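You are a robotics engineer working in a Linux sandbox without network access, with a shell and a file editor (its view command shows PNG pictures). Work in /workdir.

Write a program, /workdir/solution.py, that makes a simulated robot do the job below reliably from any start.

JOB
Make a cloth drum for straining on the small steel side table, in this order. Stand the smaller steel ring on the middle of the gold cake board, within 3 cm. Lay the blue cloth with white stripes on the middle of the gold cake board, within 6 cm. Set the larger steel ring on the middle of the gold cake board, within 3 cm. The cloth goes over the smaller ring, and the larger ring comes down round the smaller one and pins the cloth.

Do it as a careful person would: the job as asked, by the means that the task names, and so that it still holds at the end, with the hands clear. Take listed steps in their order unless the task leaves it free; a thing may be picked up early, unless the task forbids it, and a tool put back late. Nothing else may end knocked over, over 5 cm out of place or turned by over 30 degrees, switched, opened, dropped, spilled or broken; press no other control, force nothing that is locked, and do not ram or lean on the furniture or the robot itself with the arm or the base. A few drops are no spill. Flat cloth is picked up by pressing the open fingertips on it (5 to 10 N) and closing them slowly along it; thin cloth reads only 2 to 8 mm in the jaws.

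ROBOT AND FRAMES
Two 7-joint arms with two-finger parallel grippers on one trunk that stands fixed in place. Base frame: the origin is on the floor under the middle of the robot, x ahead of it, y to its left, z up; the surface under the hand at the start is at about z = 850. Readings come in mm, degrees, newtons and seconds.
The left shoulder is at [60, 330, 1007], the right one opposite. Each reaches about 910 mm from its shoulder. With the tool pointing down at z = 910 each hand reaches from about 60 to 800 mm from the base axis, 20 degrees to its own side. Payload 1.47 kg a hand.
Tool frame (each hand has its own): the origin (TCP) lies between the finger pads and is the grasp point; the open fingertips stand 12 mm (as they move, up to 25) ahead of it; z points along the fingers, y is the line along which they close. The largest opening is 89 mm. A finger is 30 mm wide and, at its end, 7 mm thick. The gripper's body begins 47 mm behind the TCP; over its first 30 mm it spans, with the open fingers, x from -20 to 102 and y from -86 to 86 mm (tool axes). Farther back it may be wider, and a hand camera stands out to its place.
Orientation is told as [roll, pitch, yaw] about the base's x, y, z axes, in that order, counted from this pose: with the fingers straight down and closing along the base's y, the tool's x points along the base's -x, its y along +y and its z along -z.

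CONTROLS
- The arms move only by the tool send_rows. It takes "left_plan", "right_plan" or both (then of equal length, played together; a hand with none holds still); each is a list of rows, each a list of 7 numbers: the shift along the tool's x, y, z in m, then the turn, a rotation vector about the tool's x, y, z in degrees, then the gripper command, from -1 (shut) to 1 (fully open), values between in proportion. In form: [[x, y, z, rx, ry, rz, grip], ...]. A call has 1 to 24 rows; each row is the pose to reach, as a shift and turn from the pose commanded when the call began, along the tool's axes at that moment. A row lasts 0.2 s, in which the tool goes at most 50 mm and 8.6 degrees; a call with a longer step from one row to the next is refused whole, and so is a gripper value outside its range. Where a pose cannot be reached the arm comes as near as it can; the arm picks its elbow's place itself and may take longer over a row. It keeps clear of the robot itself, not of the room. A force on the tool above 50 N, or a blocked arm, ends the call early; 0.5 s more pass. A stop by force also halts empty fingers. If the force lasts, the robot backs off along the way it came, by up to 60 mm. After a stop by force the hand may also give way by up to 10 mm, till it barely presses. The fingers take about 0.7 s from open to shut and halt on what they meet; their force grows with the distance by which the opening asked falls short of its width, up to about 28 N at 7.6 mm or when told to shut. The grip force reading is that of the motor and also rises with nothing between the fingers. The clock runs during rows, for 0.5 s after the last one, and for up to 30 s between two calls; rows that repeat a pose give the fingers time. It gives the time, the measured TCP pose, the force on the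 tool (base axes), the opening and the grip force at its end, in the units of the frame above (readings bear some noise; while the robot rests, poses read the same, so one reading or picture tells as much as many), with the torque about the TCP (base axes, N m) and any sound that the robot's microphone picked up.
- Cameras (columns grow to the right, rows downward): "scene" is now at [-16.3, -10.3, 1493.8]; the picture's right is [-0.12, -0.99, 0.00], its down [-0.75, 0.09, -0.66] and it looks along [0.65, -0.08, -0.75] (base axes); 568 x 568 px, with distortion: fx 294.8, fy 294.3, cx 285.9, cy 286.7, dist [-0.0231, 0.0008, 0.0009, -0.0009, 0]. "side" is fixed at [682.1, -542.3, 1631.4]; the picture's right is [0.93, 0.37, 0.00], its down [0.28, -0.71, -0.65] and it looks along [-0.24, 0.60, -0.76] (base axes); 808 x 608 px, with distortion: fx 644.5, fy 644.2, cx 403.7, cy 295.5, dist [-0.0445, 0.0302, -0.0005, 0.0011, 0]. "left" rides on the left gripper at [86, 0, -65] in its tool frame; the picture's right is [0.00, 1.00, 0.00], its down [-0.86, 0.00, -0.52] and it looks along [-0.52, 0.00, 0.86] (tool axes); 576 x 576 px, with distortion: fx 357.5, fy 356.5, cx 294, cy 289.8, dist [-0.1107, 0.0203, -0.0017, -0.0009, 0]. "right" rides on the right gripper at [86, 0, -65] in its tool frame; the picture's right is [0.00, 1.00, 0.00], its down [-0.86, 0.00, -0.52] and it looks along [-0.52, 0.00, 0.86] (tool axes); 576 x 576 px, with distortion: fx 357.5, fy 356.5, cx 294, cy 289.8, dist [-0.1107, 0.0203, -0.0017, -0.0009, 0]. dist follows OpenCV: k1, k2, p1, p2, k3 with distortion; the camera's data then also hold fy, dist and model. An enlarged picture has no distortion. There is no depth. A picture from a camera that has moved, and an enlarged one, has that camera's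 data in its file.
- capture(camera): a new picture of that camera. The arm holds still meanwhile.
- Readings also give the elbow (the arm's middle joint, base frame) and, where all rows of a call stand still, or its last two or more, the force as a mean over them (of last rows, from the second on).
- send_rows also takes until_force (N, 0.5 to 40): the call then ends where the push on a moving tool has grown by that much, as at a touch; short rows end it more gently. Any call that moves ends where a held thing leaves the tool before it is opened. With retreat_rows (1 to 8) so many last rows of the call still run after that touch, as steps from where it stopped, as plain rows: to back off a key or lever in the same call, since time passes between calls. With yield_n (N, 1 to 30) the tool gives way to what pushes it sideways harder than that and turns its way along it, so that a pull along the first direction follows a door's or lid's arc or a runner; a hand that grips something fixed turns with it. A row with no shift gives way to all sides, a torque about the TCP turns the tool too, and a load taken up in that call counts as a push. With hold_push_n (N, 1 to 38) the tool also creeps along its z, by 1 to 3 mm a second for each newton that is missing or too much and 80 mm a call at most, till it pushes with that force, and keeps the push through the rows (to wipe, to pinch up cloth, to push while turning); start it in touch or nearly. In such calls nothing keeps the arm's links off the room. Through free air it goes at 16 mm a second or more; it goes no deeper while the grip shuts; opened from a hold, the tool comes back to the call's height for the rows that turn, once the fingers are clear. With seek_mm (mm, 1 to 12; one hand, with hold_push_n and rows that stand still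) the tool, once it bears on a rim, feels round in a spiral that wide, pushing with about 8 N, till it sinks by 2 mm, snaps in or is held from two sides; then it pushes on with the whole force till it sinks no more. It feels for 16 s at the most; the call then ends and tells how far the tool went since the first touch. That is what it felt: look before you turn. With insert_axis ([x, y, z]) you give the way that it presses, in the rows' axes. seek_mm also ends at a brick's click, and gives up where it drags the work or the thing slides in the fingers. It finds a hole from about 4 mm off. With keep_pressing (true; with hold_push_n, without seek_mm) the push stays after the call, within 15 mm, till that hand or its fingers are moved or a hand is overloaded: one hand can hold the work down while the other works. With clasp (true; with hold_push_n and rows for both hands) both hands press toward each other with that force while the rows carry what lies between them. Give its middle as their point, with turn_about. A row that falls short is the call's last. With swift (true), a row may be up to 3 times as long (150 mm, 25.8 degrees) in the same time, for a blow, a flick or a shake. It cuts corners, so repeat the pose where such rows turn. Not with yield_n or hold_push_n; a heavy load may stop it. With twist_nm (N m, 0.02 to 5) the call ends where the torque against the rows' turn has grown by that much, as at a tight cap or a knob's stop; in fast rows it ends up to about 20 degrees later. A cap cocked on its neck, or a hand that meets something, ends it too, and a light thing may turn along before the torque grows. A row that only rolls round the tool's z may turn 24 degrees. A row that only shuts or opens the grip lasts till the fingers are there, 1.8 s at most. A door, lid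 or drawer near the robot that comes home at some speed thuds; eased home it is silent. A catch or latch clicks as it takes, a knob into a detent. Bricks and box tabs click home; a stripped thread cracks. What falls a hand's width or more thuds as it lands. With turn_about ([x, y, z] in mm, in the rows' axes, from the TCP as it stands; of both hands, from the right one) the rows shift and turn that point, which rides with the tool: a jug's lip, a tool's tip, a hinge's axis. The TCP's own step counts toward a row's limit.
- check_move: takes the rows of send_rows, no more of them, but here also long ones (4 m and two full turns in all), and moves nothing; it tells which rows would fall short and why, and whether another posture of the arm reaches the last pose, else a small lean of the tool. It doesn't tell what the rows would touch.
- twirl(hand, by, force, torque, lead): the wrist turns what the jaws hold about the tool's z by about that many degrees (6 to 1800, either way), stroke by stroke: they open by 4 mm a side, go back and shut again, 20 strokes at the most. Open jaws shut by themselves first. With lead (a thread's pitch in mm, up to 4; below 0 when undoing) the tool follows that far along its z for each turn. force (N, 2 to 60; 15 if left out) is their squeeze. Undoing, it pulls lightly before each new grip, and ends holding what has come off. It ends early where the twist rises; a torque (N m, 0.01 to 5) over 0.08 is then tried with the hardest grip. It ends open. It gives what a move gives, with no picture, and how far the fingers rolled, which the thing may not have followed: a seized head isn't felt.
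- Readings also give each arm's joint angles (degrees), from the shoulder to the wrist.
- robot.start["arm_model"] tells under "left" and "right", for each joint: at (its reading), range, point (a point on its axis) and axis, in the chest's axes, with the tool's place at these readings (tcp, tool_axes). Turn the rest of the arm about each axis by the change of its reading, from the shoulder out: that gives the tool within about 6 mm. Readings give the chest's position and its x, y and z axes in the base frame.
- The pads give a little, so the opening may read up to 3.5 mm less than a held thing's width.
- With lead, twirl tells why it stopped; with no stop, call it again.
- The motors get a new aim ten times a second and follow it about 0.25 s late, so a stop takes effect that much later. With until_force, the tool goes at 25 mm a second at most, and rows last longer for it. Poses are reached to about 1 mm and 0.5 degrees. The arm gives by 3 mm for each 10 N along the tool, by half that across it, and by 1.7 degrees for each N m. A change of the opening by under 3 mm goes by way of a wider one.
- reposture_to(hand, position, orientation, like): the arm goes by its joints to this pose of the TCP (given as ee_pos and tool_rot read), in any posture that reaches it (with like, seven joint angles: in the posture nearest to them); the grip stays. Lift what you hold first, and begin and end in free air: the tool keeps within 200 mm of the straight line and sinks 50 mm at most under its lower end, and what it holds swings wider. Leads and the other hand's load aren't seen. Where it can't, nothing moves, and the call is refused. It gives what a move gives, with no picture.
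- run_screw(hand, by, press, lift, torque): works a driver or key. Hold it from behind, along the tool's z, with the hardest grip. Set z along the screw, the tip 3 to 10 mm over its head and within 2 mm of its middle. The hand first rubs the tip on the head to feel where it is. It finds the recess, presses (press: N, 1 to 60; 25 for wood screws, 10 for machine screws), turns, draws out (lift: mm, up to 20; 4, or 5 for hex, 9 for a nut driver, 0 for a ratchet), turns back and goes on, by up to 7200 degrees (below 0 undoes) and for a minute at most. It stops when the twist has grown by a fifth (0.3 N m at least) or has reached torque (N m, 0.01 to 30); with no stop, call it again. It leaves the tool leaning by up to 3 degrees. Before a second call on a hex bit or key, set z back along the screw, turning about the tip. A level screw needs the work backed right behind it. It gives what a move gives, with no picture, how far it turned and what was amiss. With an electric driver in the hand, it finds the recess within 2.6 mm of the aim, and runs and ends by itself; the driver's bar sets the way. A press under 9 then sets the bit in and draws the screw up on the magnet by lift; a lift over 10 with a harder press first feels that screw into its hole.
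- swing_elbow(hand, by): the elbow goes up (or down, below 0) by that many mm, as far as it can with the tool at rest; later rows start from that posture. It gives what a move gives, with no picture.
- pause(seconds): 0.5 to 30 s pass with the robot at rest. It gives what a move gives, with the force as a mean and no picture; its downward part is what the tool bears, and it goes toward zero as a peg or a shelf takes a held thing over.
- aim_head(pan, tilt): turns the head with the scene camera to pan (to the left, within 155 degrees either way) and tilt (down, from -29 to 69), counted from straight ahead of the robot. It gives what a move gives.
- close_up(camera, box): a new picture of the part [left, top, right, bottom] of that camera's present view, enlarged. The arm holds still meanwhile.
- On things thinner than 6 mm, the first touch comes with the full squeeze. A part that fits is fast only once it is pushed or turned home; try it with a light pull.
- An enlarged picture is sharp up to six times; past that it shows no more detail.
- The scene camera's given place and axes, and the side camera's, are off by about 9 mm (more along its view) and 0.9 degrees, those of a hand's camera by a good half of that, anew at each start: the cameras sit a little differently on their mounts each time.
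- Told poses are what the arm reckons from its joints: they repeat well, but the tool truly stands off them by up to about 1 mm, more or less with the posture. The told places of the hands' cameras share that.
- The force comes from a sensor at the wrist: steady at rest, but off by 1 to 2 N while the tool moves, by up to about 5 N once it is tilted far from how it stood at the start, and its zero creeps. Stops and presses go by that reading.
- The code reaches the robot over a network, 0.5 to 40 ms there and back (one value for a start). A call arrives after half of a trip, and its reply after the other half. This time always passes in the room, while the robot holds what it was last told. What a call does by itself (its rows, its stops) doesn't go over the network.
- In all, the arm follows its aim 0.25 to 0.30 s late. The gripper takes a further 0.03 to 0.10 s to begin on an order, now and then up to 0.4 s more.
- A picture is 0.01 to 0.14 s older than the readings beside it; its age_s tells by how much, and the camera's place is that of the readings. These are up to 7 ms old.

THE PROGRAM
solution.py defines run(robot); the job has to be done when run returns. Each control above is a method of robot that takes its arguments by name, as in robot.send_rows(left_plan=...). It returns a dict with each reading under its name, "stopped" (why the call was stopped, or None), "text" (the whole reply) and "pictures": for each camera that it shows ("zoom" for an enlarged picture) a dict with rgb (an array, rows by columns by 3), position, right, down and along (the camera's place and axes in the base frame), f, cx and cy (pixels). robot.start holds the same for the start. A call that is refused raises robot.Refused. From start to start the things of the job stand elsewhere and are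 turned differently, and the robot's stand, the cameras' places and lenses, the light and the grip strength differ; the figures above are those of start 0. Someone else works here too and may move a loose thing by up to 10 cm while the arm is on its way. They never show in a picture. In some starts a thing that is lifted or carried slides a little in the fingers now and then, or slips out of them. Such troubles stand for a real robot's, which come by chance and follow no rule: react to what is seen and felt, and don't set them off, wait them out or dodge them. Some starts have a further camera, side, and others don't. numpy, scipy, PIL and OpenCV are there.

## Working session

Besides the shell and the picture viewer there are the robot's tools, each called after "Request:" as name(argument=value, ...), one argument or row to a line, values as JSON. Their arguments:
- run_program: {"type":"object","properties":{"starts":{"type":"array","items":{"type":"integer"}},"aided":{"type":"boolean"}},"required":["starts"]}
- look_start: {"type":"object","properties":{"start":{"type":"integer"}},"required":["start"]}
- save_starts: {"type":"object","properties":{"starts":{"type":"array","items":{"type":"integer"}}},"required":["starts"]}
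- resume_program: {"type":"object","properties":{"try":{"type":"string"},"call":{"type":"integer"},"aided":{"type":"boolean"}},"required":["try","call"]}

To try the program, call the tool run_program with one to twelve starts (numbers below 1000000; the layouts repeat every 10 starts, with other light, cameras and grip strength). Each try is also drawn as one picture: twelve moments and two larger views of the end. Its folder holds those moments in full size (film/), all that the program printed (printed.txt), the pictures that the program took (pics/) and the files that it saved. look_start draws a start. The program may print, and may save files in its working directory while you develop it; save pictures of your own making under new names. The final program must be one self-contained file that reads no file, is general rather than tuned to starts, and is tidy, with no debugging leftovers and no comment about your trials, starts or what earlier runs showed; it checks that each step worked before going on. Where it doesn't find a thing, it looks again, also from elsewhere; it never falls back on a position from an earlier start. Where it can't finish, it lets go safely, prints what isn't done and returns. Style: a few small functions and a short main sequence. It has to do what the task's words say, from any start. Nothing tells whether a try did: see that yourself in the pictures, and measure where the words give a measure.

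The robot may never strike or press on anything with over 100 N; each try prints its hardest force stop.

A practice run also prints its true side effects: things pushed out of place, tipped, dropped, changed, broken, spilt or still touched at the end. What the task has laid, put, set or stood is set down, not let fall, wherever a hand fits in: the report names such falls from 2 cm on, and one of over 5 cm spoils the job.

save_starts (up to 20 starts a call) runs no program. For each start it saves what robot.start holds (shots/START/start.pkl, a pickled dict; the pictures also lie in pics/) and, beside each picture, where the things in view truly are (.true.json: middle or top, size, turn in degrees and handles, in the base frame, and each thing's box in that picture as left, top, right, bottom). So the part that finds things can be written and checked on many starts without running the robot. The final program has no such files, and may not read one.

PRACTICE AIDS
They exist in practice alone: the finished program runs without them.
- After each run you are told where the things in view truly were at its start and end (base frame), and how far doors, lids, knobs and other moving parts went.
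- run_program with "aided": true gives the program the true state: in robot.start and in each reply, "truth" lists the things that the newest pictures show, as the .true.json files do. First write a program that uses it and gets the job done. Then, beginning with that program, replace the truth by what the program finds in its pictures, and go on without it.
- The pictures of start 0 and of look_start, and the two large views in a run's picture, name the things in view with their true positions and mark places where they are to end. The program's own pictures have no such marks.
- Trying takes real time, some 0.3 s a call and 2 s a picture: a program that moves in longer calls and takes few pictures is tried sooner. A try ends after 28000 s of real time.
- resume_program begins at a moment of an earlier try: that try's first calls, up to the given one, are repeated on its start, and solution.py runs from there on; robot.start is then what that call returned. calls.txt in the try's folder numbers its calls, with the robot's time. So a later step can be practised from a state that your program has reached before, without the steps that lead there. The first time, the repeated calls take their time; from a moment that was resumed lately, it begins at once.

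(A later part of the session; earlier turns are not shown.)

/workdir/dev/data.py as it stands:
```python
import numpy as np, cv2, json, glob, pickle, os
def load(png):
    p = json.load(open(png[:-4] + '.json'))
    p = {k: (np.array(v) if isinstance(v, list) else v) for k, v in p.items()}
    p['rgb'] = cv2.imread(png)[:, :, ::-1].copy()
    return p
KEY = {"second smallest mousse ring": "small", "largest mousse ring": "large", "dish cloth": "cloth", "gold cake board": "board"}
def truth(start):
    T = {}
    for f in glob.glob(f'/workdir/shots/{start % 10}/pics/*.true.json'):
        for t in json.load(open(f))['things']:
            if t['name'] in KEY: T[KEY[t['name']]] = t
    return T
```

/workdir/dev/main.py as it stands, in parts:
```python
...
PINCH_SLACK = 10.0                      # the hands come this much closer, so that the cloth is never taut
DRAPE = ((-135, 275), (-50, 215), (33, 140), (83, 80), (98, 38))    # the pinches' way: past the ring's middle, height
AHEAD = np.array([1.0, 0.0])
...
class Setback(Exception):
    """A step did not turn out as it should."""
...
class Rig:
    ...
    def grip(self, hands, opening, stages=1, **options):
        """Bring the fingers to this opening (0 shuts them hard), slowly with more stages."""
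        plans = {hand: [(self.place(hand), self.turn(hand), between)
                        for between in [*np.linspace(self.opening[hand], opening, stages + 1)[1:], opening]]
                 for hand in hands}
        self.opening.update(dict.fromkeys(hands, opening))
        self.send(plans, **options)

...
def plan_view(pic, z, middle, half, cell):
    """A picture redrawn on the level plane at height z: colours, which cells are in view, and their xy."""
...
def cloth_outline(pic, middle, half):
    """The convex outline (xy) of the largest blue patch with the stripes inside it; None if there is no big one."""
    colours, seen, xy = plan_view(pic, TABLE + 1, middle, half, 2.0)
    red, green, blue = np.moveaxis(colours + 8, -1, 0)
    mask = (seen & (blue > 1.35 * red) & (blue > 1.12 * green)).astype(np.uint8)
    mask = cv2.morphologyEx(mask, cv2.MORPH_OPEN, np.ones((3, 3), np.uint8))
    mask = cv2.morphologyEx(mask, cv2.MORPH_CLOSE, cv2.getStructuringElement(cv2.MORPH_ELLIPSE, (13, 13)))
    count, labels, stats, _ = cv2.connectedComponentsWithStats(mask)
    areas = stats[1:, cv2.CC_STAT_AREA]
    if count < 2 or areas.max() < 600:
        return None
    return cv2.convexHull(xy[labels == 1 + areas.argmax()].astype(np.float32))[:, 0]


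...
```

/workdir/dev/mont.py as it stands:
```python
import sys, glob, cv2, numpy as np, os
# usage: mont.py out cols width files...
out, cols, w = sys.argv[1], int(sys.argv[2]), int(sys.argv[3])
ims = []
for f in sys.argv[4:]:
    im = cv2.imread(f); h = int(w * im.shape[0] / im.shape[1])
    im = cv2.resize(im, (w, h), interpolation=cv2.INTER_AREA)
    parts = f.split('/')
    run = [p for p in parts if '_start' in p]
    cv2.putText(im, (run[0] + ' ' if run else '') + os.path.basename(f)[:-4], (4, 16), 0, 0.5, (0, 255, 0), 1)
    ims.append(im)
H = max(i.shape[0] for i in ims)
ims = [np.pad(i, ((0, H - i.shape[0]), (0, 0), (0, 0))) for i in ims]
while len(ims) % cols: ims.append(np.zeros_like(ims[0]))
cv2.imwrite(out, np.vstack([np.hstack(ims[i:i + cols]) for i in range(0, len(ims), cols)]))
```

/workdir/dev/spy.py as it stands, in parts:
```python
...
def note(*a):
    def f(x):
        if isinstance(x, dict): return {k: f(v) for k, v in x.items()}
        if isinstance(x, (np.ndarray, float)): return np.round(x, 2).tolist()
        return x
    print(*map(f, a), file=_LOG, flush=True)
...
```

Request:
run_program(
  starts=[100,101,102,103,104,105,106,107,108,109,110,111],
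)

```text
start 100: the program ran to its end; ended at 207 s after 111 calls; force stops 0; side effects: none; picture: runs/019_start100/film.png
truly, at the start (base frame, mm): second smallest mousse ring middle [680.0, 130.0, 875.0], turned -90.0 degrees; gold cake board face top [465.0, 131.0, 853.0], turned 16.0 degrees; dish cloth middle [451.0, -176.0, 851.0], its own corners [[290.0, -23.0, 851.0], [298.0, -326.0, 851.0], [602.0, -323.0, 851.0], [594.0, -21.0, 851.0]], 100% lying open; largest mousse ring middle [757.0, -65.0, 875.0], turned 106.0 degrees; griddle dial middle [257.0, 631.0, 817.0], turned to 0.0 degrees (shut 0.0, open 260.0); grease drawer middle [392.0, 812.0, 784.0], slid to 0.0 (shut 0.0, open 240.0); gold cake board middle [465.0, 131.0, 851.0], turned 16.0 degrees
truly, at the end (base frame, mm): second smallest mousse ring middle [467.0, 131.0, 878.0], turned -105.0 degrees; gold cake board face top [465.0, 131.0, 853.0], turned 16.0 degrees; dish cloth middle [458.0, 131.0, 869.0], its own corners [[354.0, 280.0, 851.0], [354.0, -5.0, 851.0], [567.0, -5.0, 851.0], [576.0, 260.0, 851.0]], 64% lying open; largest mousse ring middle [466.0, 130.0, 880.0], turned 129.0 degrees; griddle dial middle [257.0, 631.0, 817.0], turned to 0.0 degrees (shut 0.0, open 260.0); gold cake board middle [465.0, 131.0, 851.0], turned 16.0 degrees
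truly, parts that move: griddle dial turns from 0 (shut) to 260 (open) degrees: 0 at the start, 0 to 0 on the way, 0 at the end; grease drawer slides from 0 (shut) to 240 (open) mm: 0 at the start, 0 to 0 on the way, 0 at the end
stand_small_ring: the fingers missed the small ring
stand_small_ring: a move was stopped: stopped in row 2 (left hand): the held thing left the tool; the commanded pose is now the measured one

start 101: the program ran to its end; ended at 160 s after 77 calls; force stops 0; side effects: none; picture: runs/019_start101/film.png
truly, at the start (base frame, mm): second smallest mousse ring middle [723.0, 57.0, 875.0], turned 99.0 degrees; gold cake board face top [462.0, 90.0, 853.0], turned -158.0 degrees; dish cloth middle [501.0, -226.0, 851.0], its own corners [[340.0, -73.0, 851.0], [348.0, -376.0, 851.0], [652.0, -373.0, 851.0], [644.0, -71.0, 851.0]], 100% lying open; largest mousse ring middle [860.0, -157.0, 875.0], turned -144.0 degrees; gold cake board middle [462.0, 90.0, 851.0], turned -158.0 degrees
truly, at the end (base frame, mm): second smallest mousse ring middle [467.0, 93.0, 878.0], turned 90.0 degrees; gold cake board face top [462.0, 90.0, 853.0], turned -158.0 degrees; dish cloth middle [459.0, 91.0, 869.0], its own corners [[341.0, 234.0, 851.0], [341.0, -32.0, 854.0], [572.0, -41.0, 851.0], [586.0, 211.0, 851.0]], 62% lying open; largest mousse ring middle [467.0, 95.0, 880.0], turned -109.0 degrees; griddle dial middle [306.0, 582.0, 817.0], turned to 0.0 degrees (shut 0.0, open 260.0)
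truly, parts that move: griddle dial turns from 0 (shut) to 260 (open) degrees: 0 at the start, 0 to 0 on the way, 0 at the end

start 102: the program ran to its end; ended at 152 s after 77 calls; force stops 0; side effects: none; picture: runs/019_start102/film.png
truly, at the start (base frame, mm): second smallest mousse ring middle [623.0, 127.0, 875.0], turned -73.0 degrees; gold cake board face top [375.0, 125.0, 853.0], turned 175.0 degrees; dish cloth middle [451.0, -176.0, 851.0], its own corners [[290.0, -23.0, 851.0], [298.0, -326.0, 851.0], [602.0, -323.0, 851.0], [594.0, -21.0, 851.0]], 100% lying open; largest mousse ring middle [795.0, -180.0, 875.0], turned -171.0 degrees; gold cake board middle [375.0, 125.0, 851.0], turned 175.0 degrees
truly, at the end (base frame, mm): second smallest mousse ring middle [377.0, 124.0, 878.0], turned -88.0 degrees; gold cake board face top [375.0, 125.0, 853.0], turned 175.0 degrees; dish cloth middle [384.0, 132.0, 869.0], its own corners [[260.0, 269.0, 851.0], [251.0, 23.0, 851.0], [463.0, -11.0, 851.0], [483.0, 272.0, 851.0]], 62% lying open; largest mousse ring middle [379.0, 126.0, 881.0], turned -129.0 degrees; griddle dial middle [257.0, 631.0, 817.0], turned to 0.0 degrees (shut 0.0, open 260.0); gold cake board middle [375.0, 125.0, 851.0], turned 175.0 degrees
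truly, parts that move: griddle dial turns from 0 (shut) to 260 (open) degrees: 0 at the start, 0 to 0 on the way, 0 at the end

start 103: the program ran to its end; ended at 171 s after 88 calls; force stops 0; side effects: none; picture: runs/019_start103/film.png
truly, at the start (base frame, mm): second smallest mousse ring middle [686.0, 78.0, 875.0], turned -74.0 degrees; gold cake board face top [406.0, 144.0, 853.0], turned 74.0 degrees; dish cloth middle [451.0, -176.0, 851.0], its own corners [[290.0, -23.0, 851.0], [298.0, -326.0, 851.0], [602.0, -323.0, 851.0], [594.0, -21.0, 851.0]], 100% lying open; largest mousse ring middle [748.0, -232.0, 875.0], turned -140.0 degrees; gold cake board middle [406.0, 144.0, 851.0], turned 74.0 degrees
truly, at the end (base frame, mm): second smallest mousse ring middle [407.0, 145.0, 878.0], turned -82.0 degrees; gold cake board face top [406.0, 144.0, 853.0], turned 74.0 degrees; dish cloth middle [410.0, 149.0, 868.0], its own corners [[280.0, 284.0, 851.0], [284.0, 26.0, 851.0], [485.0, 11.0, 851.0], [511.0, 288.0, 851.0]], 63% lying open; largest mousse ring middle [405.0, 148.0, 881.0], turned -92.0 degrees; griddle dial middle [257.0, 631.0, 817.0], turned to 0.0 degrees (shut 0.0, open 260.0); gold cake board middle [406.0, 144.0, 851.0], turned 74.0 degrees
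truly, parts that move: griddle dial turns from 0 (shut) to 260 (open) degrees: 0 at the start, 0 to 0 on the way, 0 at the end
set_large_ring: a move was stopped: stopped in row 1 (right hand): the held thing left the tool; the commanded pose is now the measured one

start 104: the program ran to its end; ended at 174 s after 86 calls; force stops 0; side effects: none; picture: runs/019_start104/film.png
truly, at the start (base frame, mm): second smallest mousse ring middle [675.0, 108.0, 875.0], turned -110.0 degrees; gold cake board face top [362.0, 134.0, 853.0], turned -91.0 degrees; dish cloth middle [451.0, -176.0, 851.0], its own corners [[290.0, -23.0, 851.0], [298.0, -326.0, 851.0], [602.0, -323.0, 851.0], [594.0, -21.0, 851.0]], 100% lying open; largest mousse ring middle [773.0, -104.0, 875.0], turned 31.0 degrees; griddle dial middle [257.0, 631.0, 817.0], turned to 0.0 degrees (shut 0.0, open 260.0); gold cake board middle [362.0, 134.0, 851.0], turned -91.0 degrees
truly, at the end (base frame, mm): second smallest mousse ring middle [364.0, 133.0, 878.0], turned -123.0 degrees; gold cake board face top [362.0, 134.0, 853.0], turned -91.0 degrees; dish cloth middle [373.0, 140.0, 869.0], its own corners [[231.0, 262.0, 850.0], [242.0, 29.0, 851.0], [463.0, -6.0, 853.0], [459.0, 278.0, 851.0]], 63% lying open; largest mousse ring middle [362.0, 137.0, 881.0], turned 69.0 degrees; griddle dial middle [257.0, 631.0, 817.0], turned to 0.0 degrees (shut 0.0, open 260.0); gold cake board middle [362.0, 134.0, 851.0], turned -91.0 degrees
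truly, parts that move: griddle dial turns from 0 (shut) to 260 (open) degrees: 0 at the start, 0 to 0 on the way, 0 at the end
set_large_ring: the fingers missed the large ring

start 105: the program ran to its end; ended at 158 s after 84 calls; force stops 0; side effects: none; picture: runs/019_start105/film.png
truly, at the start (base frame, mm): second smallest mousse ring middle [585.0, 65.0, 875.0], turned 179.0 degrees; gold cake board face top [348.0, 130.0, 853.0], turned -95.0 degrees; dish cloth middle [401.0, -176.0, 851.0], its own corners [[240.0, -23.0, 851.0], [248.0, -326.0, 851.0], [552.0, -323.0, 851.0], [544.0, -21.0, 851.0]], 100% lying open; largest mousse ring middle [816.0, -219.0, 875.0], turned -131.0 degrees; gold cake board middle [348.0, 130.0, 851.0], turned -95.0 degrees
truly, at the end (base frame, mm): second smallest mousse ring middle [347.0, 129.0, 878.0], turned 171.0 degrees; gold cake board face top [348.0, 130.0, 853.0], turned -95.0 degrees; dish cloth middle [359.0, 134.0, 868.0], its own corners [[230.0, 265.0, 851.0], [227.0, 26.0, 851.0], [452.0, -6.0, 851.0], [451.0, 279.0, 851.0]], 64% lying open; largest mousse ring middle [348.0, 132.0, 880.0], turned -88.0 degrees; griddle dial middle [207.0, 631.0, 817.0], turned to 0.0 degrees (shut 0.0, open 260.0); gold cake board middle [348.0, 130.0, 851.0], turned -95.0 degrees
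truly, parts that move: griddle dial turns from 0 (shut) to 260 (open) degrees: 0 at the start, 0 to 0 on the way, 0 at the end
set_large_ring: a finger came down on the large ring

start 106: the program ran to its end; ended at 158 s after 77 calls; force stops 0; side effects: none; picture: runs/019_start106/film.png
truly, at the start (base frame, mm): second smallest mousse ring middle [629.0, 114.0, 875.0], turned 88.0 degrees; gold cake board face top [389.0, 145.0, 853.0], turned -146.0 degrees; dish cloth middle [451.0, -176.0, 851.0], its own corners [[290.0, -23.0, 851.0], [298.0, -326.0, 851.0], [602.0, -323.0, 851.0], [594.0, -21.0, 851.0]], 100% lying open; largest mousse ring middle [853.0, -77.0, 875.0], turned 153.0 degrees; gold cake board middle [389.0, 145.0, 851.0], turned -146.0 degrees
truly, at the end (base frame, mm): second smallest mousse ring middle [391.0, 146.0, 878.0], turned 79.0 degrees; gold cake board face top [389.0, 145.0, 853.0], turned -146.0 degrees; dish cloth middle [400.0, 152.0, 869.0], its own corners [[270.0, 286.0, 851.0], [271.0, 41.0, 851.0], [471.0, 7.0, 852.0], [499.0, 281.0, 851.0]], 59% lying open; largest mousse ring middle [392.0, 148.0, 880.0], turned -168.0 degrees; griddle dial middle [257.0, 631.0, 817.0], turned to 0.0 degrees (shut 0.0, open 260.0); gold cake board middle [389.0, 145.0, 851.0], turned -146.0 degrees
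truly, parts that move: griddle dial turns from 0 (shut) to 260 (open) degrees: 0 at the start, 0 to 0 on the way, 0 at the end

start 107: the program ran to its end; ended at 158 s after 78 calls; force stops 0; side effects: none; picture: runs/019_start107/film.png
truly, at the start (base frame, mm): second smallest mousse ring middle [749.0, 80.0, 875.0], turned -53.0 degrees; gold cake board face top [480.0, 80.0, 853.0], turned -90.0 degrees; dish cloth middle [501.0, -226.0, 851.0], its own corners [[340.0, -73.0, 851.0], [348.0, -376.0, 851.0], [652.0, -373.0, 851.0], [644.0, -71.0, 851.0]], 100% lying open; largest mousse ring middle [864.0, -226.0, 875.0], turned 166.0 degrees; griddle dial middle [307.0, 581.0, 817.0], turned to 0.0 degrees (shut 0.0, open 260.0); grease drawer middle [442.0, 762.0, 784.0], slid to 0.0 (shut 0.0, open 240.0); gold cake board middle [480.0, 80.0, 851.0], turned -90.0 degrees
truly, at the end (base frame, mm): second smallest mousse ring middle [481.0, 78.0, 878.0], turned -65.0 degrees; gold cake board face top [480.0, 80.0, 853.0], turned -90.0 degrees; dish cloth middle [477.0, 77.0, 869.0], its own corners [[363.0, 223.0, 851.0], [379.0, -57.0, 851.0], [586.0, -60.0, 851.0], [599.0, 203.0, 851.0]], 64% lying open; largest mousse ring middle [483.0, 79.0, 880.0], turned -157.0 degrees; griddle dial middle [307.0, 581.0, 817.0], turned to 0.0 degrees (shut 0.0, open 260.0)
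truly, parts that move: griddle dial turns from 0 (shut) to 260 (open) degrees: 0 at the start, 0 to 0 on the way, 0 at the end; grease drawer slides from 0 (shut) to 240 (open) mm: 0 at the start, 0 to 0 on the way, 0 at the end

start 108: the program ran to its end; ended at 157 s after 77 calls; force stops 0; side effects: none; picture: runs/019_start108/film.png
truly, at the start (base frame, mm): second smallest mousse ring middle [675.0, 11.0, 875.0], turned 93.0 degrees; gold cake board face top [472.0, 135.0, 853.0], turned 100.0 degrees; dish cloth middle [451.0, -176.0, 851.0], its own corners [[290.0, -23.0, 851.0], [298.0, -326.0, 851.0], [602.0, -323.0, 851.0], [594.0, -21.0, 851.0]], 100% lying open; largest mousse ring middle [843.0, -216.0, 875.0], turned -101.0 degrees; gold cake board middle [472.0, 135.0, 851.0], turned 100.0 degrees
truly, at the end (base frame, mm): second smallest mousse ring middle [475.0, 136.0, 878.0], turned 96.0 degrees; gold cake board face top [472.0, 135.0, 853.0], turned 100.0 degrees; dish cloth middle [486.0, 145.0, 868.0], its own corners [[355.0, 279.0, 851.0], [359.0, 32.0, 851.0], [584.0, -3.0, 851.0], [571.0, 281.0, 851.0]], 63% lying open; largest mousse ring middle [476.0, 140.0, 880.0], turned -59.0 degrees; griddle dial middle [257.0, 631.0, 817.0], turned to 0.0 degrees (shut 0.0, open 260.0); gold cake board middle [472.0, 135.0, 851.0], turned 100.0 degrees
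truly, parts that move: griddle dial turns from 0 (shut) to 260 (open) degrees: 0 at the start, 0 to 0 on the way, 0 at the end

start 109: the program ran to its end; ended at 225 s after 125 calls; force stops 0; side effects: none; picture: runs/019_start109/film.png
truly, at the start (base frame, mm): second smallest mousse ring middle [623.0, 67.0, 875.0], turned -7.0 degrees; gold cake board face top [408.0, 121.0, 853.0], turned -90.0 degrees; dish cloth middle [401.0, -176.0, 851.0], its own corners [[240.0, -23.0, 851.0], [248.0, -326.0, 851.0], [552.0, -323.0, 851.0], [544.0, -21.0, 851.0]], 100% lying open; largest mousse ring middle [820.0, 28.0, 875.0], turned -96.0 degrees; gold cake board middle [408.0, 121.0, 851.0], turned -90.0 degrees
truly, at the end (base frame, mm): second smallest mousse ring middle [408.0, 122.0, 878.0], turned -29.0 degrees; gold cake board face top [408.0, 121.0, 853.0], turned -90.0 degrees; dish cloth middle [419.0, 129.0, 868.0], its own corners [[292.0, 264.0, 851.0], [290.0, 13.0, 851.0], [507.0, -15.0, 851.0], [521.0, 270.0, 851.0]], 68% lying open; largest mousse ring middle [408.0, 121.0, 880.0], turned -109.0 degrees; griddle dial middle [207.0, 631.0, 817.0], turned to 0.0 degrees (shut 0.0, open 260.0); gold cake board middle [408.0, 121.0, 851.0], turned -90.0 degrees
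truly, parts that move: griddle dial turns from 0 (shut) to 260 (open) degrees: 0 at the start, 0 to 0 on the way, 0 at the end
stand_small_ring: a move was stopped: stopped in row 6 (left hand): the held thing left the tool; the commanded pose is now the measured one
stand_small_ring: the fingers missed the small ring
stand_small_ring: a move was stopped: stopped in row 1 (left hand): the held thing left the tool; the commanded pose is now the measured one

start 110: the program ran to its end; ended at 156 s after 77 calls; force stops 0; side effects: none; picture: runs/019_start110/film.png
truly, at the start (base frame, mm): second smallest mousse ring middle [680.0, 130.0, 875.0], turned -90.0 degrees; gold cake board face top [465.0, 131.0, 853.0], turned 16.0 degrees; dish cloth middle [451.0, -176.0, 851.0], its own corners [[290.0, -23.0, 851.0], [298.0, -326.0, 851.0], [602.0, -323.0, 851.0], [594.0, -21.0, 851.0]], 100% lying open; largest mousse ring middle [757.0, -65.0, 875.0], turned 106.0 degrees; gold cake board middle [465.0, 131.0, 851.0], turned 16.0 degrees
truly, at the end (base frame, mm): second smallest mousse ring middle [465.0, 130.0, 878.0], turned -98.0 degrees; gold cake board face top [465.0, 131.0, 853.0], turned 16.0 degrees; dish cloth middle [472.0, 141.0, 869.0], its own corners [[348.0, 280.0, 851.0], [335.0, 38.0, 851.0], [548.0, -3.0, 852.0], [555.0, 279.0, 851.0]], 62% lying open; largest mousse ring middle [464.0, 130.0, 881.0], turned 133.0 degrees; griddle dial middle [257.0, 631.0, 817.0], turned to 0.0 degrees (shut 0.0, open 260.0); gold cake board middle [465.0, 131.0, 851.0], turned 16.0 degrees
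truly, parts that move: griddle dial turns from 0 (shut) to 260 (open) degrees: 0 at the start, 0 to 0 on the way, 0 at the end

start 111: the program ran to its end; ended at 181 s after 88 calls; force stops 0; side effects: none; picture: runs/019_start111/film.png
truly, at the start (base frame, mm): second smallest mousse ring middle [723.0, 57.0, 875.0], turned 99.0 degrees; gold cake board face top [462.0, 90.0, 853.0], turned -158.0 degrees; dish cloth middle [501.0, -226.0, 851.0], its own corners [[340.0, -73.0, 851.0], [348.0, -376.0, 851.0], [652.0, -373.0, 851.0], [644.0, -71.0, 851.0]], 100% lying open; largest mousse ring middle [860.0, -157.0, 875.0], turned -144.0 degrees; griddle dial middle [307.0, 581.0, 817.0], turned to 0.0 degrees (shut 0.0, open 260.0); gold cake board middle [462.0, 90.0, 851.0], turned -158.0 degrees; grease drawer middle [442.0, 762.0, 784.0], slid to 0.0 (shut 0.0, open 240.0)
truly, at the end (base frame, mm): second smallest mousse ring middle [463.0, 89.0, 878.0], turned 90.0 degrees; gold cake board face top [462.0, 90.0, 853.0], turned -158.0 degrees; dish cloth middle [453.0, 92.0, 869.0], its own corners [[342.0, 241.0, 851.0], [382.0, -38.0, 852.0], [565.0, -39.0, 851.0], [578.0, 215.0, 851.0]], 63% lying open; largest mousse ring middle [461.0, 93.0, 880.0], turned -114.0 degrees; griddle dial middle [307.0, 581.0, 817.0], turned to 0.0 degrees (shut 0.0, open 260.0)
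truly, parts that move: griddle dial turns from 0 (shut) to 260 (open) degrees: 0 at the start, 0 to 0 on the way, 0 at the end; grease drawer slides from 0 (shut) to 240 (open) mm: 0 at the start, 0 to 0 on the way, 0 at the end
set_large_ring: the fingers missed the large ring
```

View /workdir/runs/019_start109/film.png

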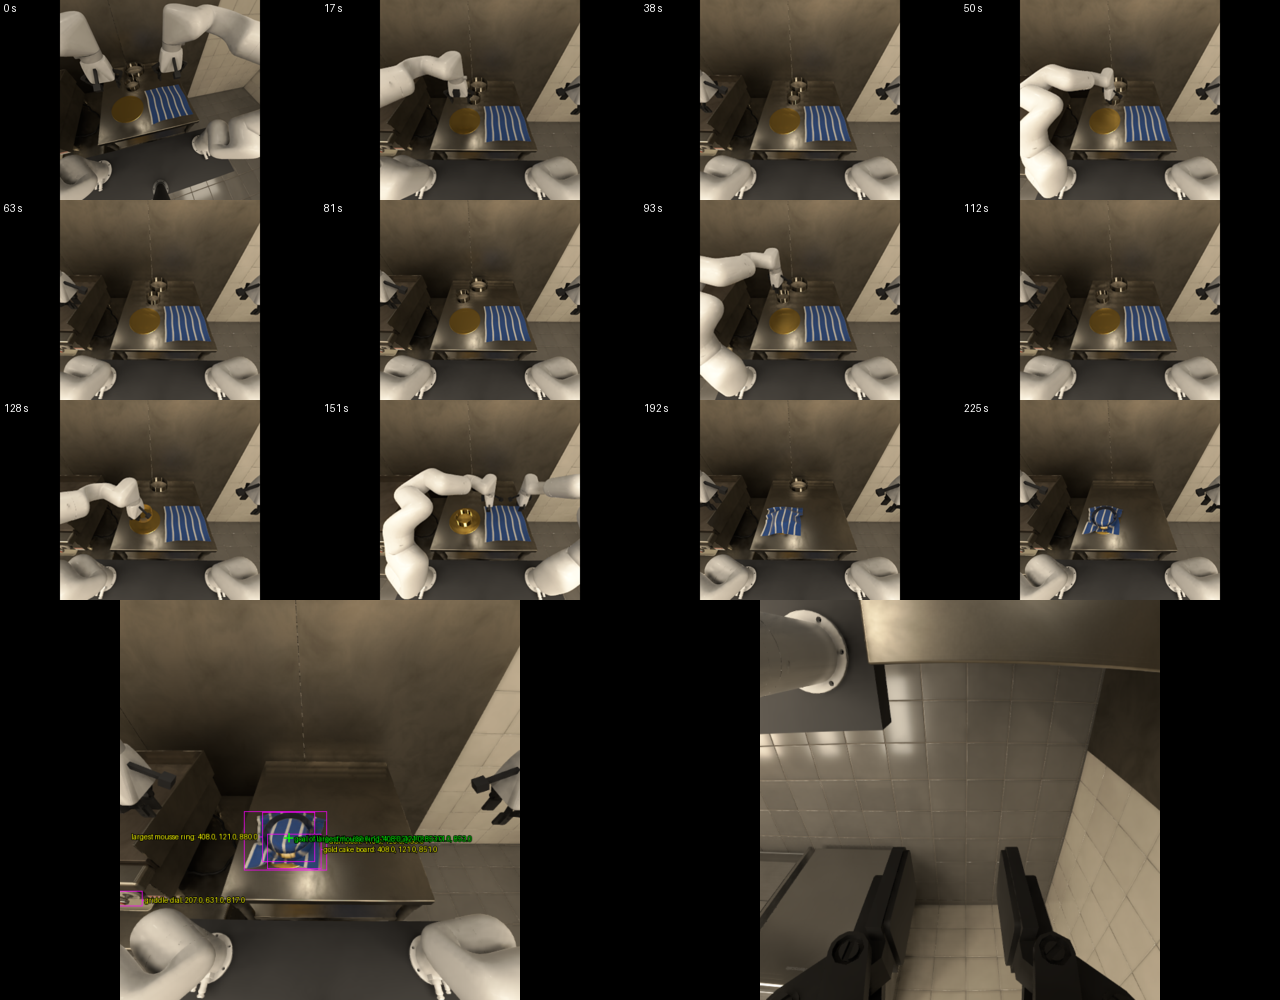

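```bash
cd /workdir/runs && ls 019_start109 019_start109/film; sed -n 25,75p 019_start109/calls.txt | cut -c1-200
```

```text
019_start109:
calls.txt
film
film.png
pics
printed.txt
solution.py

019_start109/film:
00_0s.png
01_17s.png
02_38s.png
03_50s.png
04_63s.png
05_81s.png
06_93s.png
07_112s.png
08_128s.png
09_151s.png
10_192s.png
11_225s.png
25 42.6 s send_rows
26 42.6 s capture
27 44.4 s send_rows
28 45.9 s send_rows
29 48.8 s send_rows
30 50.4 s send_rows
31 52.4 s send_rows
32 53.5 s send_rows
33 56.9 s send_rows
34 56.9 s capture
35 56.9 s close_up
36 60.4 s send_rows
37 60.4 s capture
38 63.4 s send_rows
39 63.4 s capture
40 63.5 s close_up
41 67.7 s send_rows
42 67.7 s capture
43 69.1 s send_rows
44 70.7 s send_rows
45 73.6 s send_rows
46 75.8 s send_rows
47 76.9 s send_rows
48 80.7 s send_rows
49 80.7 s capture
50 80.7 s close_up
51 84.1 s send_rows
52 84.1 s capture
53 87.1 s send_rows
54 87.1 s capture
55 87.1 s close_up
56 91.2 s send_rows
57 91.2 s capture
58 92.8 s send_rows
59 94.3 s send_rows
60 97.2 s send_rows
61 98.8 s send_rows
62 100.5 s send_rows
63 101.2 s send_rows
64 102.6 s send_rows
65 105.8 s send_rows
66 105.8 s capture
67 105.8 s close_up
68 109.3 s send_rows
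69 109.3 s capture
70 112.3 s send_rows
71 112.3 s capture
72 112.4 s close_up
73 116.4 s send_rows
74 116.4 s capture
75 117.9 s send_rows
```

```bash
cd /workdir/dev && cp ../solution.py good_v4.py && cat main.py spy.py > ../solution.py
```

```text
(no output)
```

Request:
run_program(
  starts=[109,100],
  aided=true,
)

```text
start 109: the program ran to its end; ended at 163 s after 77 calls; force stops 0; side effects: none; picture: runs/020_start109/film.png
truly, at the start (base frame, mm): second smallest mousse ring middle [623.0, 67.0, 875.0], turned -7.0 degrees; gold cake board face top [408.0, 121.0, 853.0], turned -90.0 degrees; dish cloth middle [401.0, -176.0, 851.0], its own corners [[240.0, -23.0, 851.0], [248.0, -326.0, 851.0], [552.0, -323.0, 851.0], [544.0, -21.0, 851.0]], 100% lying open; largest mousse ring middle [820.0, 28.0, 875.0], turned -96.0 degrees; gold cake board middle [408.0, 121.0, 851.0], turned -90.0 degrees
truly, at the end (base frame, mm): second smallest mousse ring middle [408.0, 123.0, 878.0], turned -14.0 degrees; gold cake board face top [408.0, 121.0, 853.0], turned -90.0 degrees; dish cloth middle [417.0, 132.0, 868.0], its own corners [[289.0, 267.0, 851.0], [290.0, 11.0, 851.0], [505.0, -12.0, 851.0], [519.0, 276.0, 852.0]], 68% lying open; largest mousse ring middle [407.0, 123.0, 881.0], turned -109.0 degrees; griddle dial middle [207.0, 631.0, 817.0], turned to 0.0 degrees (shut 0.0, open 260.0); gold cake board middle [408.0, 121.0, 851.0], turned -90.0 degrees
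truly, parts that move: griddle dial turns from 0 (shut) to 260 (open) degrees: 0 at the start, 0 to 0 on the way, 0 at the end

start 100: the program ran to its end; ended at 158 s after 77 calls; force stops 0; side effects: none; picture: runs/020_start100/film.png
truly, at the start (base frame, mm): second smallest mousse ring middle [680.0, 130.0, 875.0], turned -90.0 degrees; gold cake board face top [465.0, 131.0, 853.0], turned 16.0 degrees; dish cloth middle [451.0, -176.0, 851.0], its own corners [[290.0, -23.0, 851.0], [298.0, -326.0, 851.0], [602.0, -323.0, 851.0], [594.0, -21.0, 851.0]], 100% lying open; largest mousse ring middle [757.0, -65.0, 875.0], turned 106.0 degrees; griddle dial middle [257.0, 631.0, 817.0], turned to 0.0 degrees (shut 0.0, open 260.0); grease drawer middle [392.0, 812.0, 784.0], slid to 0.0 (shut 0.0, open 240.0); gold cake board middle [465.0, 131.0, 851.0], turned 16.0 degrees
truly, at the end (base frame, mm): second smallest mousse ring middle [468.0, 132.0, 878.0], turned -99.0 degrees; gold cake board face top [465.0, 131.0, 853.0], turned 16.0 degrees; dish cloth middle [459.0, 135.0, 869.0], its own corners [[352.0, 283.0, 851.0], [369.0, -1.0, 851.0], [588.0, 20.0, 851.0], [539.0, 262.0, 851.0]], 60% lying open; largest mousse ring middle [467.0, 132.0, 880.0], turned 131.0 degrees; griddle dial middle [257.0, 631.0, 817.0], turned to 0.0 degrees (shut 0.0, open 260.0); gold cake board middle [465.0, 131.0, 851.0], turned 16.0 degrees
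truly, parts that move: griddle dial turns from 0 (shut) to 260 (open) degrees: 0 at the start, 0 to 0 on the way, 0 at the end; grease drawer slides from 0 (shut) to 240 (open) mm: 0 at the start, 0 to 0 on the way, 0 at the end
```

```bash
cd /workdir/dev && cp good_v4.py ../solution.py; for s in 109 100; do echo == $s; awk '/^shift/{f=1} f{print} /^survey/{exit}' ../runs/020_start$s/log.txt | grep -v "cake board\|~ cloth" | cut -c1-190; done
```

```text
== 109
shift [4.82, -3.23] [2.32, 6.05]
#17 t=34.4 send_rows  R[308.5, -429.4, 1141.7] g88.7 Fz0.0 
#20 t=37.9 send_rows  L[400.9, 116.8, 1059.1] g88.7 Fz0.3 
#22 t=40.9 send_rows  L[311.9, 430.9, 1140.1] g88.7 Fz-0.2 
find small ring [604.0, 62.0] 0.41
#25 t=45.0 send_rows  L[550.7, 88.4, 1020.0] g88.7 Fz-0.3 
find small ring [618.0, 65.5] 0.52
#27 t=46.8 send_rows  L[550.5, 88.7, 1020.0] g43.5 Fz-0.5 
#28 t=48.3 send_rows  L[566.8, 90.3, 939.7] g43.5 Fz0.0 
#29 t=51.3 send_rows {'until_force': 6} L[566.9, 90.4, 894.7] g43.5 Fz0.0 
#30 t=52.8 send_rows  L[567.0, 90.5, 894.8] g5.1 Fz0.0 
      ~ small -> [619.0, 68.0, 875.0] 0 
#31 t=54.6 send_rows  L[566.7, 90.0, 957.4] g5.1 Fz-1.9 
      ~ small -> [619.0, 67.0, 937.0] 0 
#32 t=57.3 send_rows  L[357.7, 151.5, 956.6] g5.1 Fz-1.7 
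      ~ small -> [407.0, 123.0, 936.0] 0 
#33 t=61.5 send_rows {'until_force': 6} L[358.7, 151.5, 897.9] g5.1 Fz-0.1 STOP stopped in row 19 (left hand): the force on the tool changed by as much as was asked; the commanded pose now l
      ~ small -> [408.0, 123.0, 878.0] 0 
bears 2.9 5.1 [-0.2, 0.1, -0.1]
#34 t=62.7 send_rows  L[358.7, 151.5, 897.9] g18.1 Fz-0.2 
#35 t=64.5 send_rows  L[357.8, 151.3, 959.9] g18.1 Fz0.2 
#36 t=66.2 send_rows  L[407.7, 120.9, 1060.2] g18.1 Fz-0.6 
find small ring [406.0, 125.0] 0.49
#39 t=69.4 send_rows  L[309.7, 430.4, 1139.7] g18.1 Fz0.0 
survey 0.92
== 100
shift [-2.16, 1.69] [2.09, 3.75]
#17 t=35.0 send_rows  R[309.6, -430.7, 1138.2] g88.8 Fz-0.2 
#20 t=38.6 send_rows  L[480.3, 114.7, 1059.8] g88.8 Fz-0.2 
#22 t=41.8 send_rows  L[309.3, 431.2, 1140.6] g88.8 Fz0.1 
find small ring [696.0, 114.0] 0.38
#25 t=45.9 send_rows  L[639.5, 133.0, 1020.0] g88.8 Fz-0.3 
find small ring [678.5, 128.0] 0.62
#27 t=47.5 send_rows  L[639.4, 133.0, 1020.4] g43.5 Fz-0.4 
#28 t=49.1 send_rows  L[624.5, 145.8, 939.8] g43.5 Fz-0.3 
#29 t=52.0 send_rows {'until_force': 6} L[624.6, 145.4, 895.0] g43.5 Fz-0.3 
#30 t=54.0 send_rows  L[624.5, 145.5, 894.9] g5.2 Fz-0.4 
#31 t=55.7 send_rows  L[624.9, 145.8, 957.5] g5.2 Fz-2.0 
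      ~ small -> [679.0, 130.0, 931.0] 1 
#32 t=58.3 send_rows  L[416.8, 155.7, 956.3] g5.2 Fz-1.7 
      ~ small -> [469.0, 132.0, 925.0] 1 
#33 t=61.9 send_rows {'until_force': 6} L[416.1, 155.5, 909.3] g5.2 Fz-0.3 STOP stopped in row 16 (left hand): the force on the tool changed by as much as was asked; the commanded pose now l
      ~ small -> [468.0, 132.0, 878.0] 0 
bears 14.3 5.2 [0.7, 0.1, -0.3]
#34 t=63.1 send_rows  L[416.2, 155.5, 909.3] g18.1 Fz-0.4 
#35 t=64.6 send_rows  L[415.8, 155.8, 960.0] g18.1 Fz-0.4 
#36 t=66.4 send_rows  L[467.6, 130.0, 1059.5] g18.1 Fz-0.6 
find small ring [466.0, 133.5] 0.54
#39 t=69.6 send_rows  L[310.6, 430.6, 1141.3] g18.1 Fz0.1 
survey 1.02
```

```bash
cd /workdir/dev && cmp good_v4.py ../solution.py && echo "solution.py is the clean version" && python mont.py /workdir/view/m.png 4 380 $(for d in ../runs/019_start1*; do ls $d/pics/*_left.png $d/pics/*_right.png | sort -t/ -k5 | tail -1; done)
```

```text
solution.py is the clean version
```

View /workdir/view/m.png

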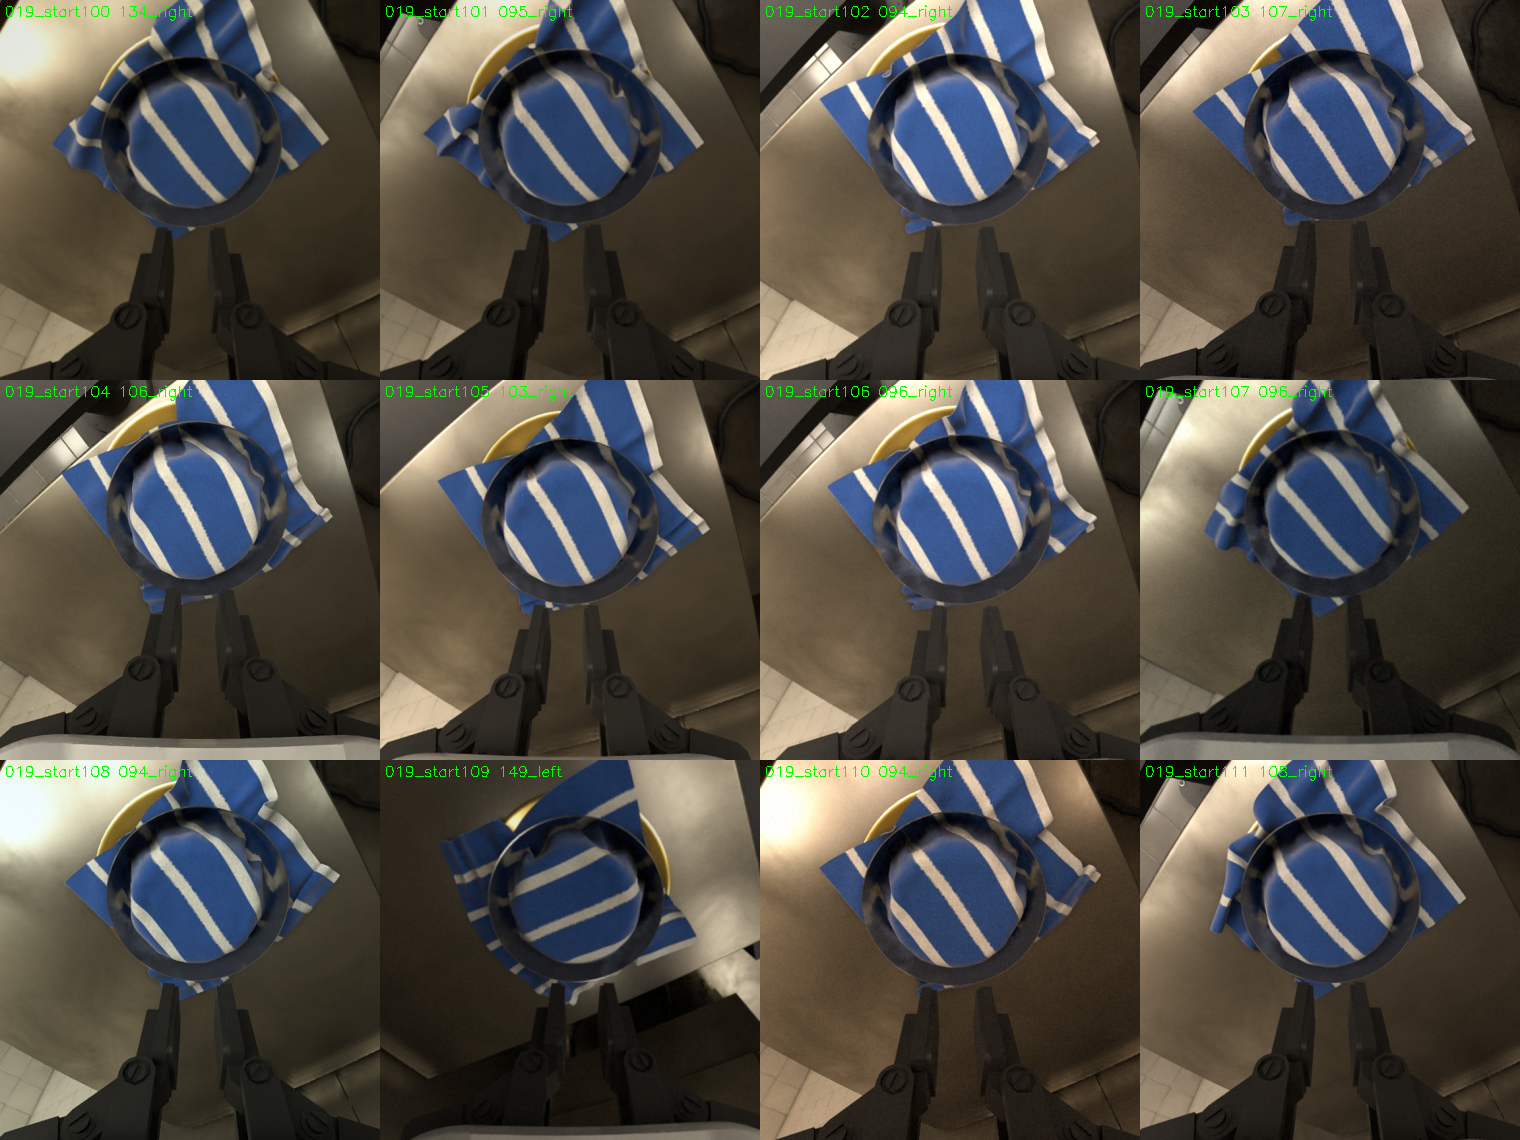

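```bash
cd /workdir/dev && cat > reach2.py <<'E'
import sys, glob, numpy as np, json, re, cv2
import main
from data import load
main.note=lambda *a: None
def mask(pic,c,z,k=13,a=1.35,b=1.12):
    col,seen,xy=main.plan_view(pic,z,c,260,2.0)
    r,g,bl=np.moveaxis(col+8,-1,0)
    m=(seen&(bl>a*r)&(bl>b*g)).astype(np.uint8)
    m=cv2.morphologyEx(m,cv2.MORPH_OPEN,np.ones((3,3),np.uint8))
    m=cv2.morphologyEx(m,cv2.MORPH_CLOSE,cv2.getStructuringElement(cv2.MORPH_ELLIPSE,(k,k)))
    n,l,st,_=cv2.connectedComponentsWithStats(m)
    big=l==1+st[1:,4].argmax()
    return xy[big], sorted(st[1:,4])[::-1][:3], bl/r, big, seen
for d in sorted(glob.glob('/workdir/runs/016_*')):
    log=open(d+'/log.txt').read(); head=log.split('\nlaid')[0]
    c=np.array(json.loads(re.findall(r"~ small -> (\[.*?\])",head)[-1]))[:2]
    f=[l for l in sorted(glob.glob(d+'/pics/*_left.png')) if load(l)['position'][2]>1230 and int(l.split('/')[-1][:3])>20][0]
    pic=load(f)
    pts,areas,ratio,big,seen=mask(pic,c,853)
    pts=pts-c; r=np.hypot(*pts.T); a=np.degrees(np.arctan2(pts[:,1],pts[:,0]))
    far=np.array([r[np.abs((a-k+180)%360-180)<3].max(initial=0) for k in range(0,360,6)])
    out=~cv2.dilate(big.astype(np.uint8),np.ones((21,21),np.uint8)).astype(bool)&seen
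    print(d.split('start')[1],'way',re.findall(r"corners (-?1)",head)[-1],'+x -x +y -y',[int(np.roll(far,5-k//6)[:11].min()) for k in (0,180,90,270)],
      'patches',[int(x) for x in areas],'k17',[int(x) for x in mask(pic,c,853,17)[1]],'b/r cloth med %.2f outside 99.5%% %.2f'%(np.median(ratio[big]),np.percentile(ratio[out],99.5)))
E
python reach2.py
```

```text
50 way -1 +x -x +y -y [88, 130, 111, 134] patches [14702] k17 [15360] b/r cloth med 1.74 outside 99.5% 0.88
51 way -1 +x -x +y -y [119, 112, 121, 123] patches [14486] k17 [14976] b/r cloth med 1.91 outside 99.5% 0.94
52 way 1 +x -x +y -y [127, 105, 132, 120] patches [14325] k17 [15088] b/r cloth med 1.79 outside 99.5% 0.91
53 way 1 +x -x +y -y [118, 110, 59, 127] patches [13172, 12] k17 [13758] b/r cloth med 1.75 outside 99.5% 0.95
54 way 1 +x -x +y -y [136, 103, 115, 112] patches [14435] k17 [15173] b/r cloth med 1.73 outside 99.5% 0.94
55 way 1 +x -x +y -y [133, 103, 116, 116] patches [14365] k17 [14858] b/r cloth med 1.73 outside 99.5% 0.91
56 way 1 +x -x +y -y [128, 106, 119, 130] patches [15023] k17 [15553] b/r cloth med 1.88 outside 99.5% 1.00
57 way -1 +x -x +y -y [128, 127, 128, 126] patches [15672] k17 [16381] b/r cloth med 1.83 outside 99.5% 0.89
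58 way 1 +x -x +y -y [136, 108, 110, 120] patches [14431] k17 [14760] b/r cloth med 1.75 outside 99.5% 1.00
59 way 1 +x -x +y -y [143, 66, 117, 122] patches [14535] k17 [15195] b/r cloth med 1.80 outside 99.5% 0.98
```

```bash
cd /workdir/dev && sed -i 's/(33, 140), (83, 80), (98, 38)/(28, 140), (78, 80), (93, 38)/; s/MORPH_ELLIPSE, (13, 13)/MORPH_ELLIPSE, (17, 17)/' main.py && cat > x8.py <<'E'

_carry = carry_cloth
_n = [0]
def carry_cloth(rig, span, stations, step):
    _n[0] += 1
    if _n[0] > 1:
        return _carry(rig, span, stations, step)
    k = int(rig.robot.T["board"]["centre"][0])
    hand, part = {465: ("left", 0.0), 462: ("right", 0.0), 375: ("left", 0.45), 406: ("right", 0.45), 362: ("left", 1.0), 348: ("right", 0.0)}[k]
    (m0, a0, h0), (m1, a1, h1) = stations[:2]
    _carry(rig, span, [stations[0], (m0 + part * (m1 - m0), a0, h0 + part * (h1 - h0) + 1)], step)
    note("FORCED", hand, part)
    rig.grip([hand], 40, 3); rig.grip([hand], 0)
    raise Setback("forced loss")
E
cat main.py spy.py x8.py > ../solution.py
```

```text
(no output)
```

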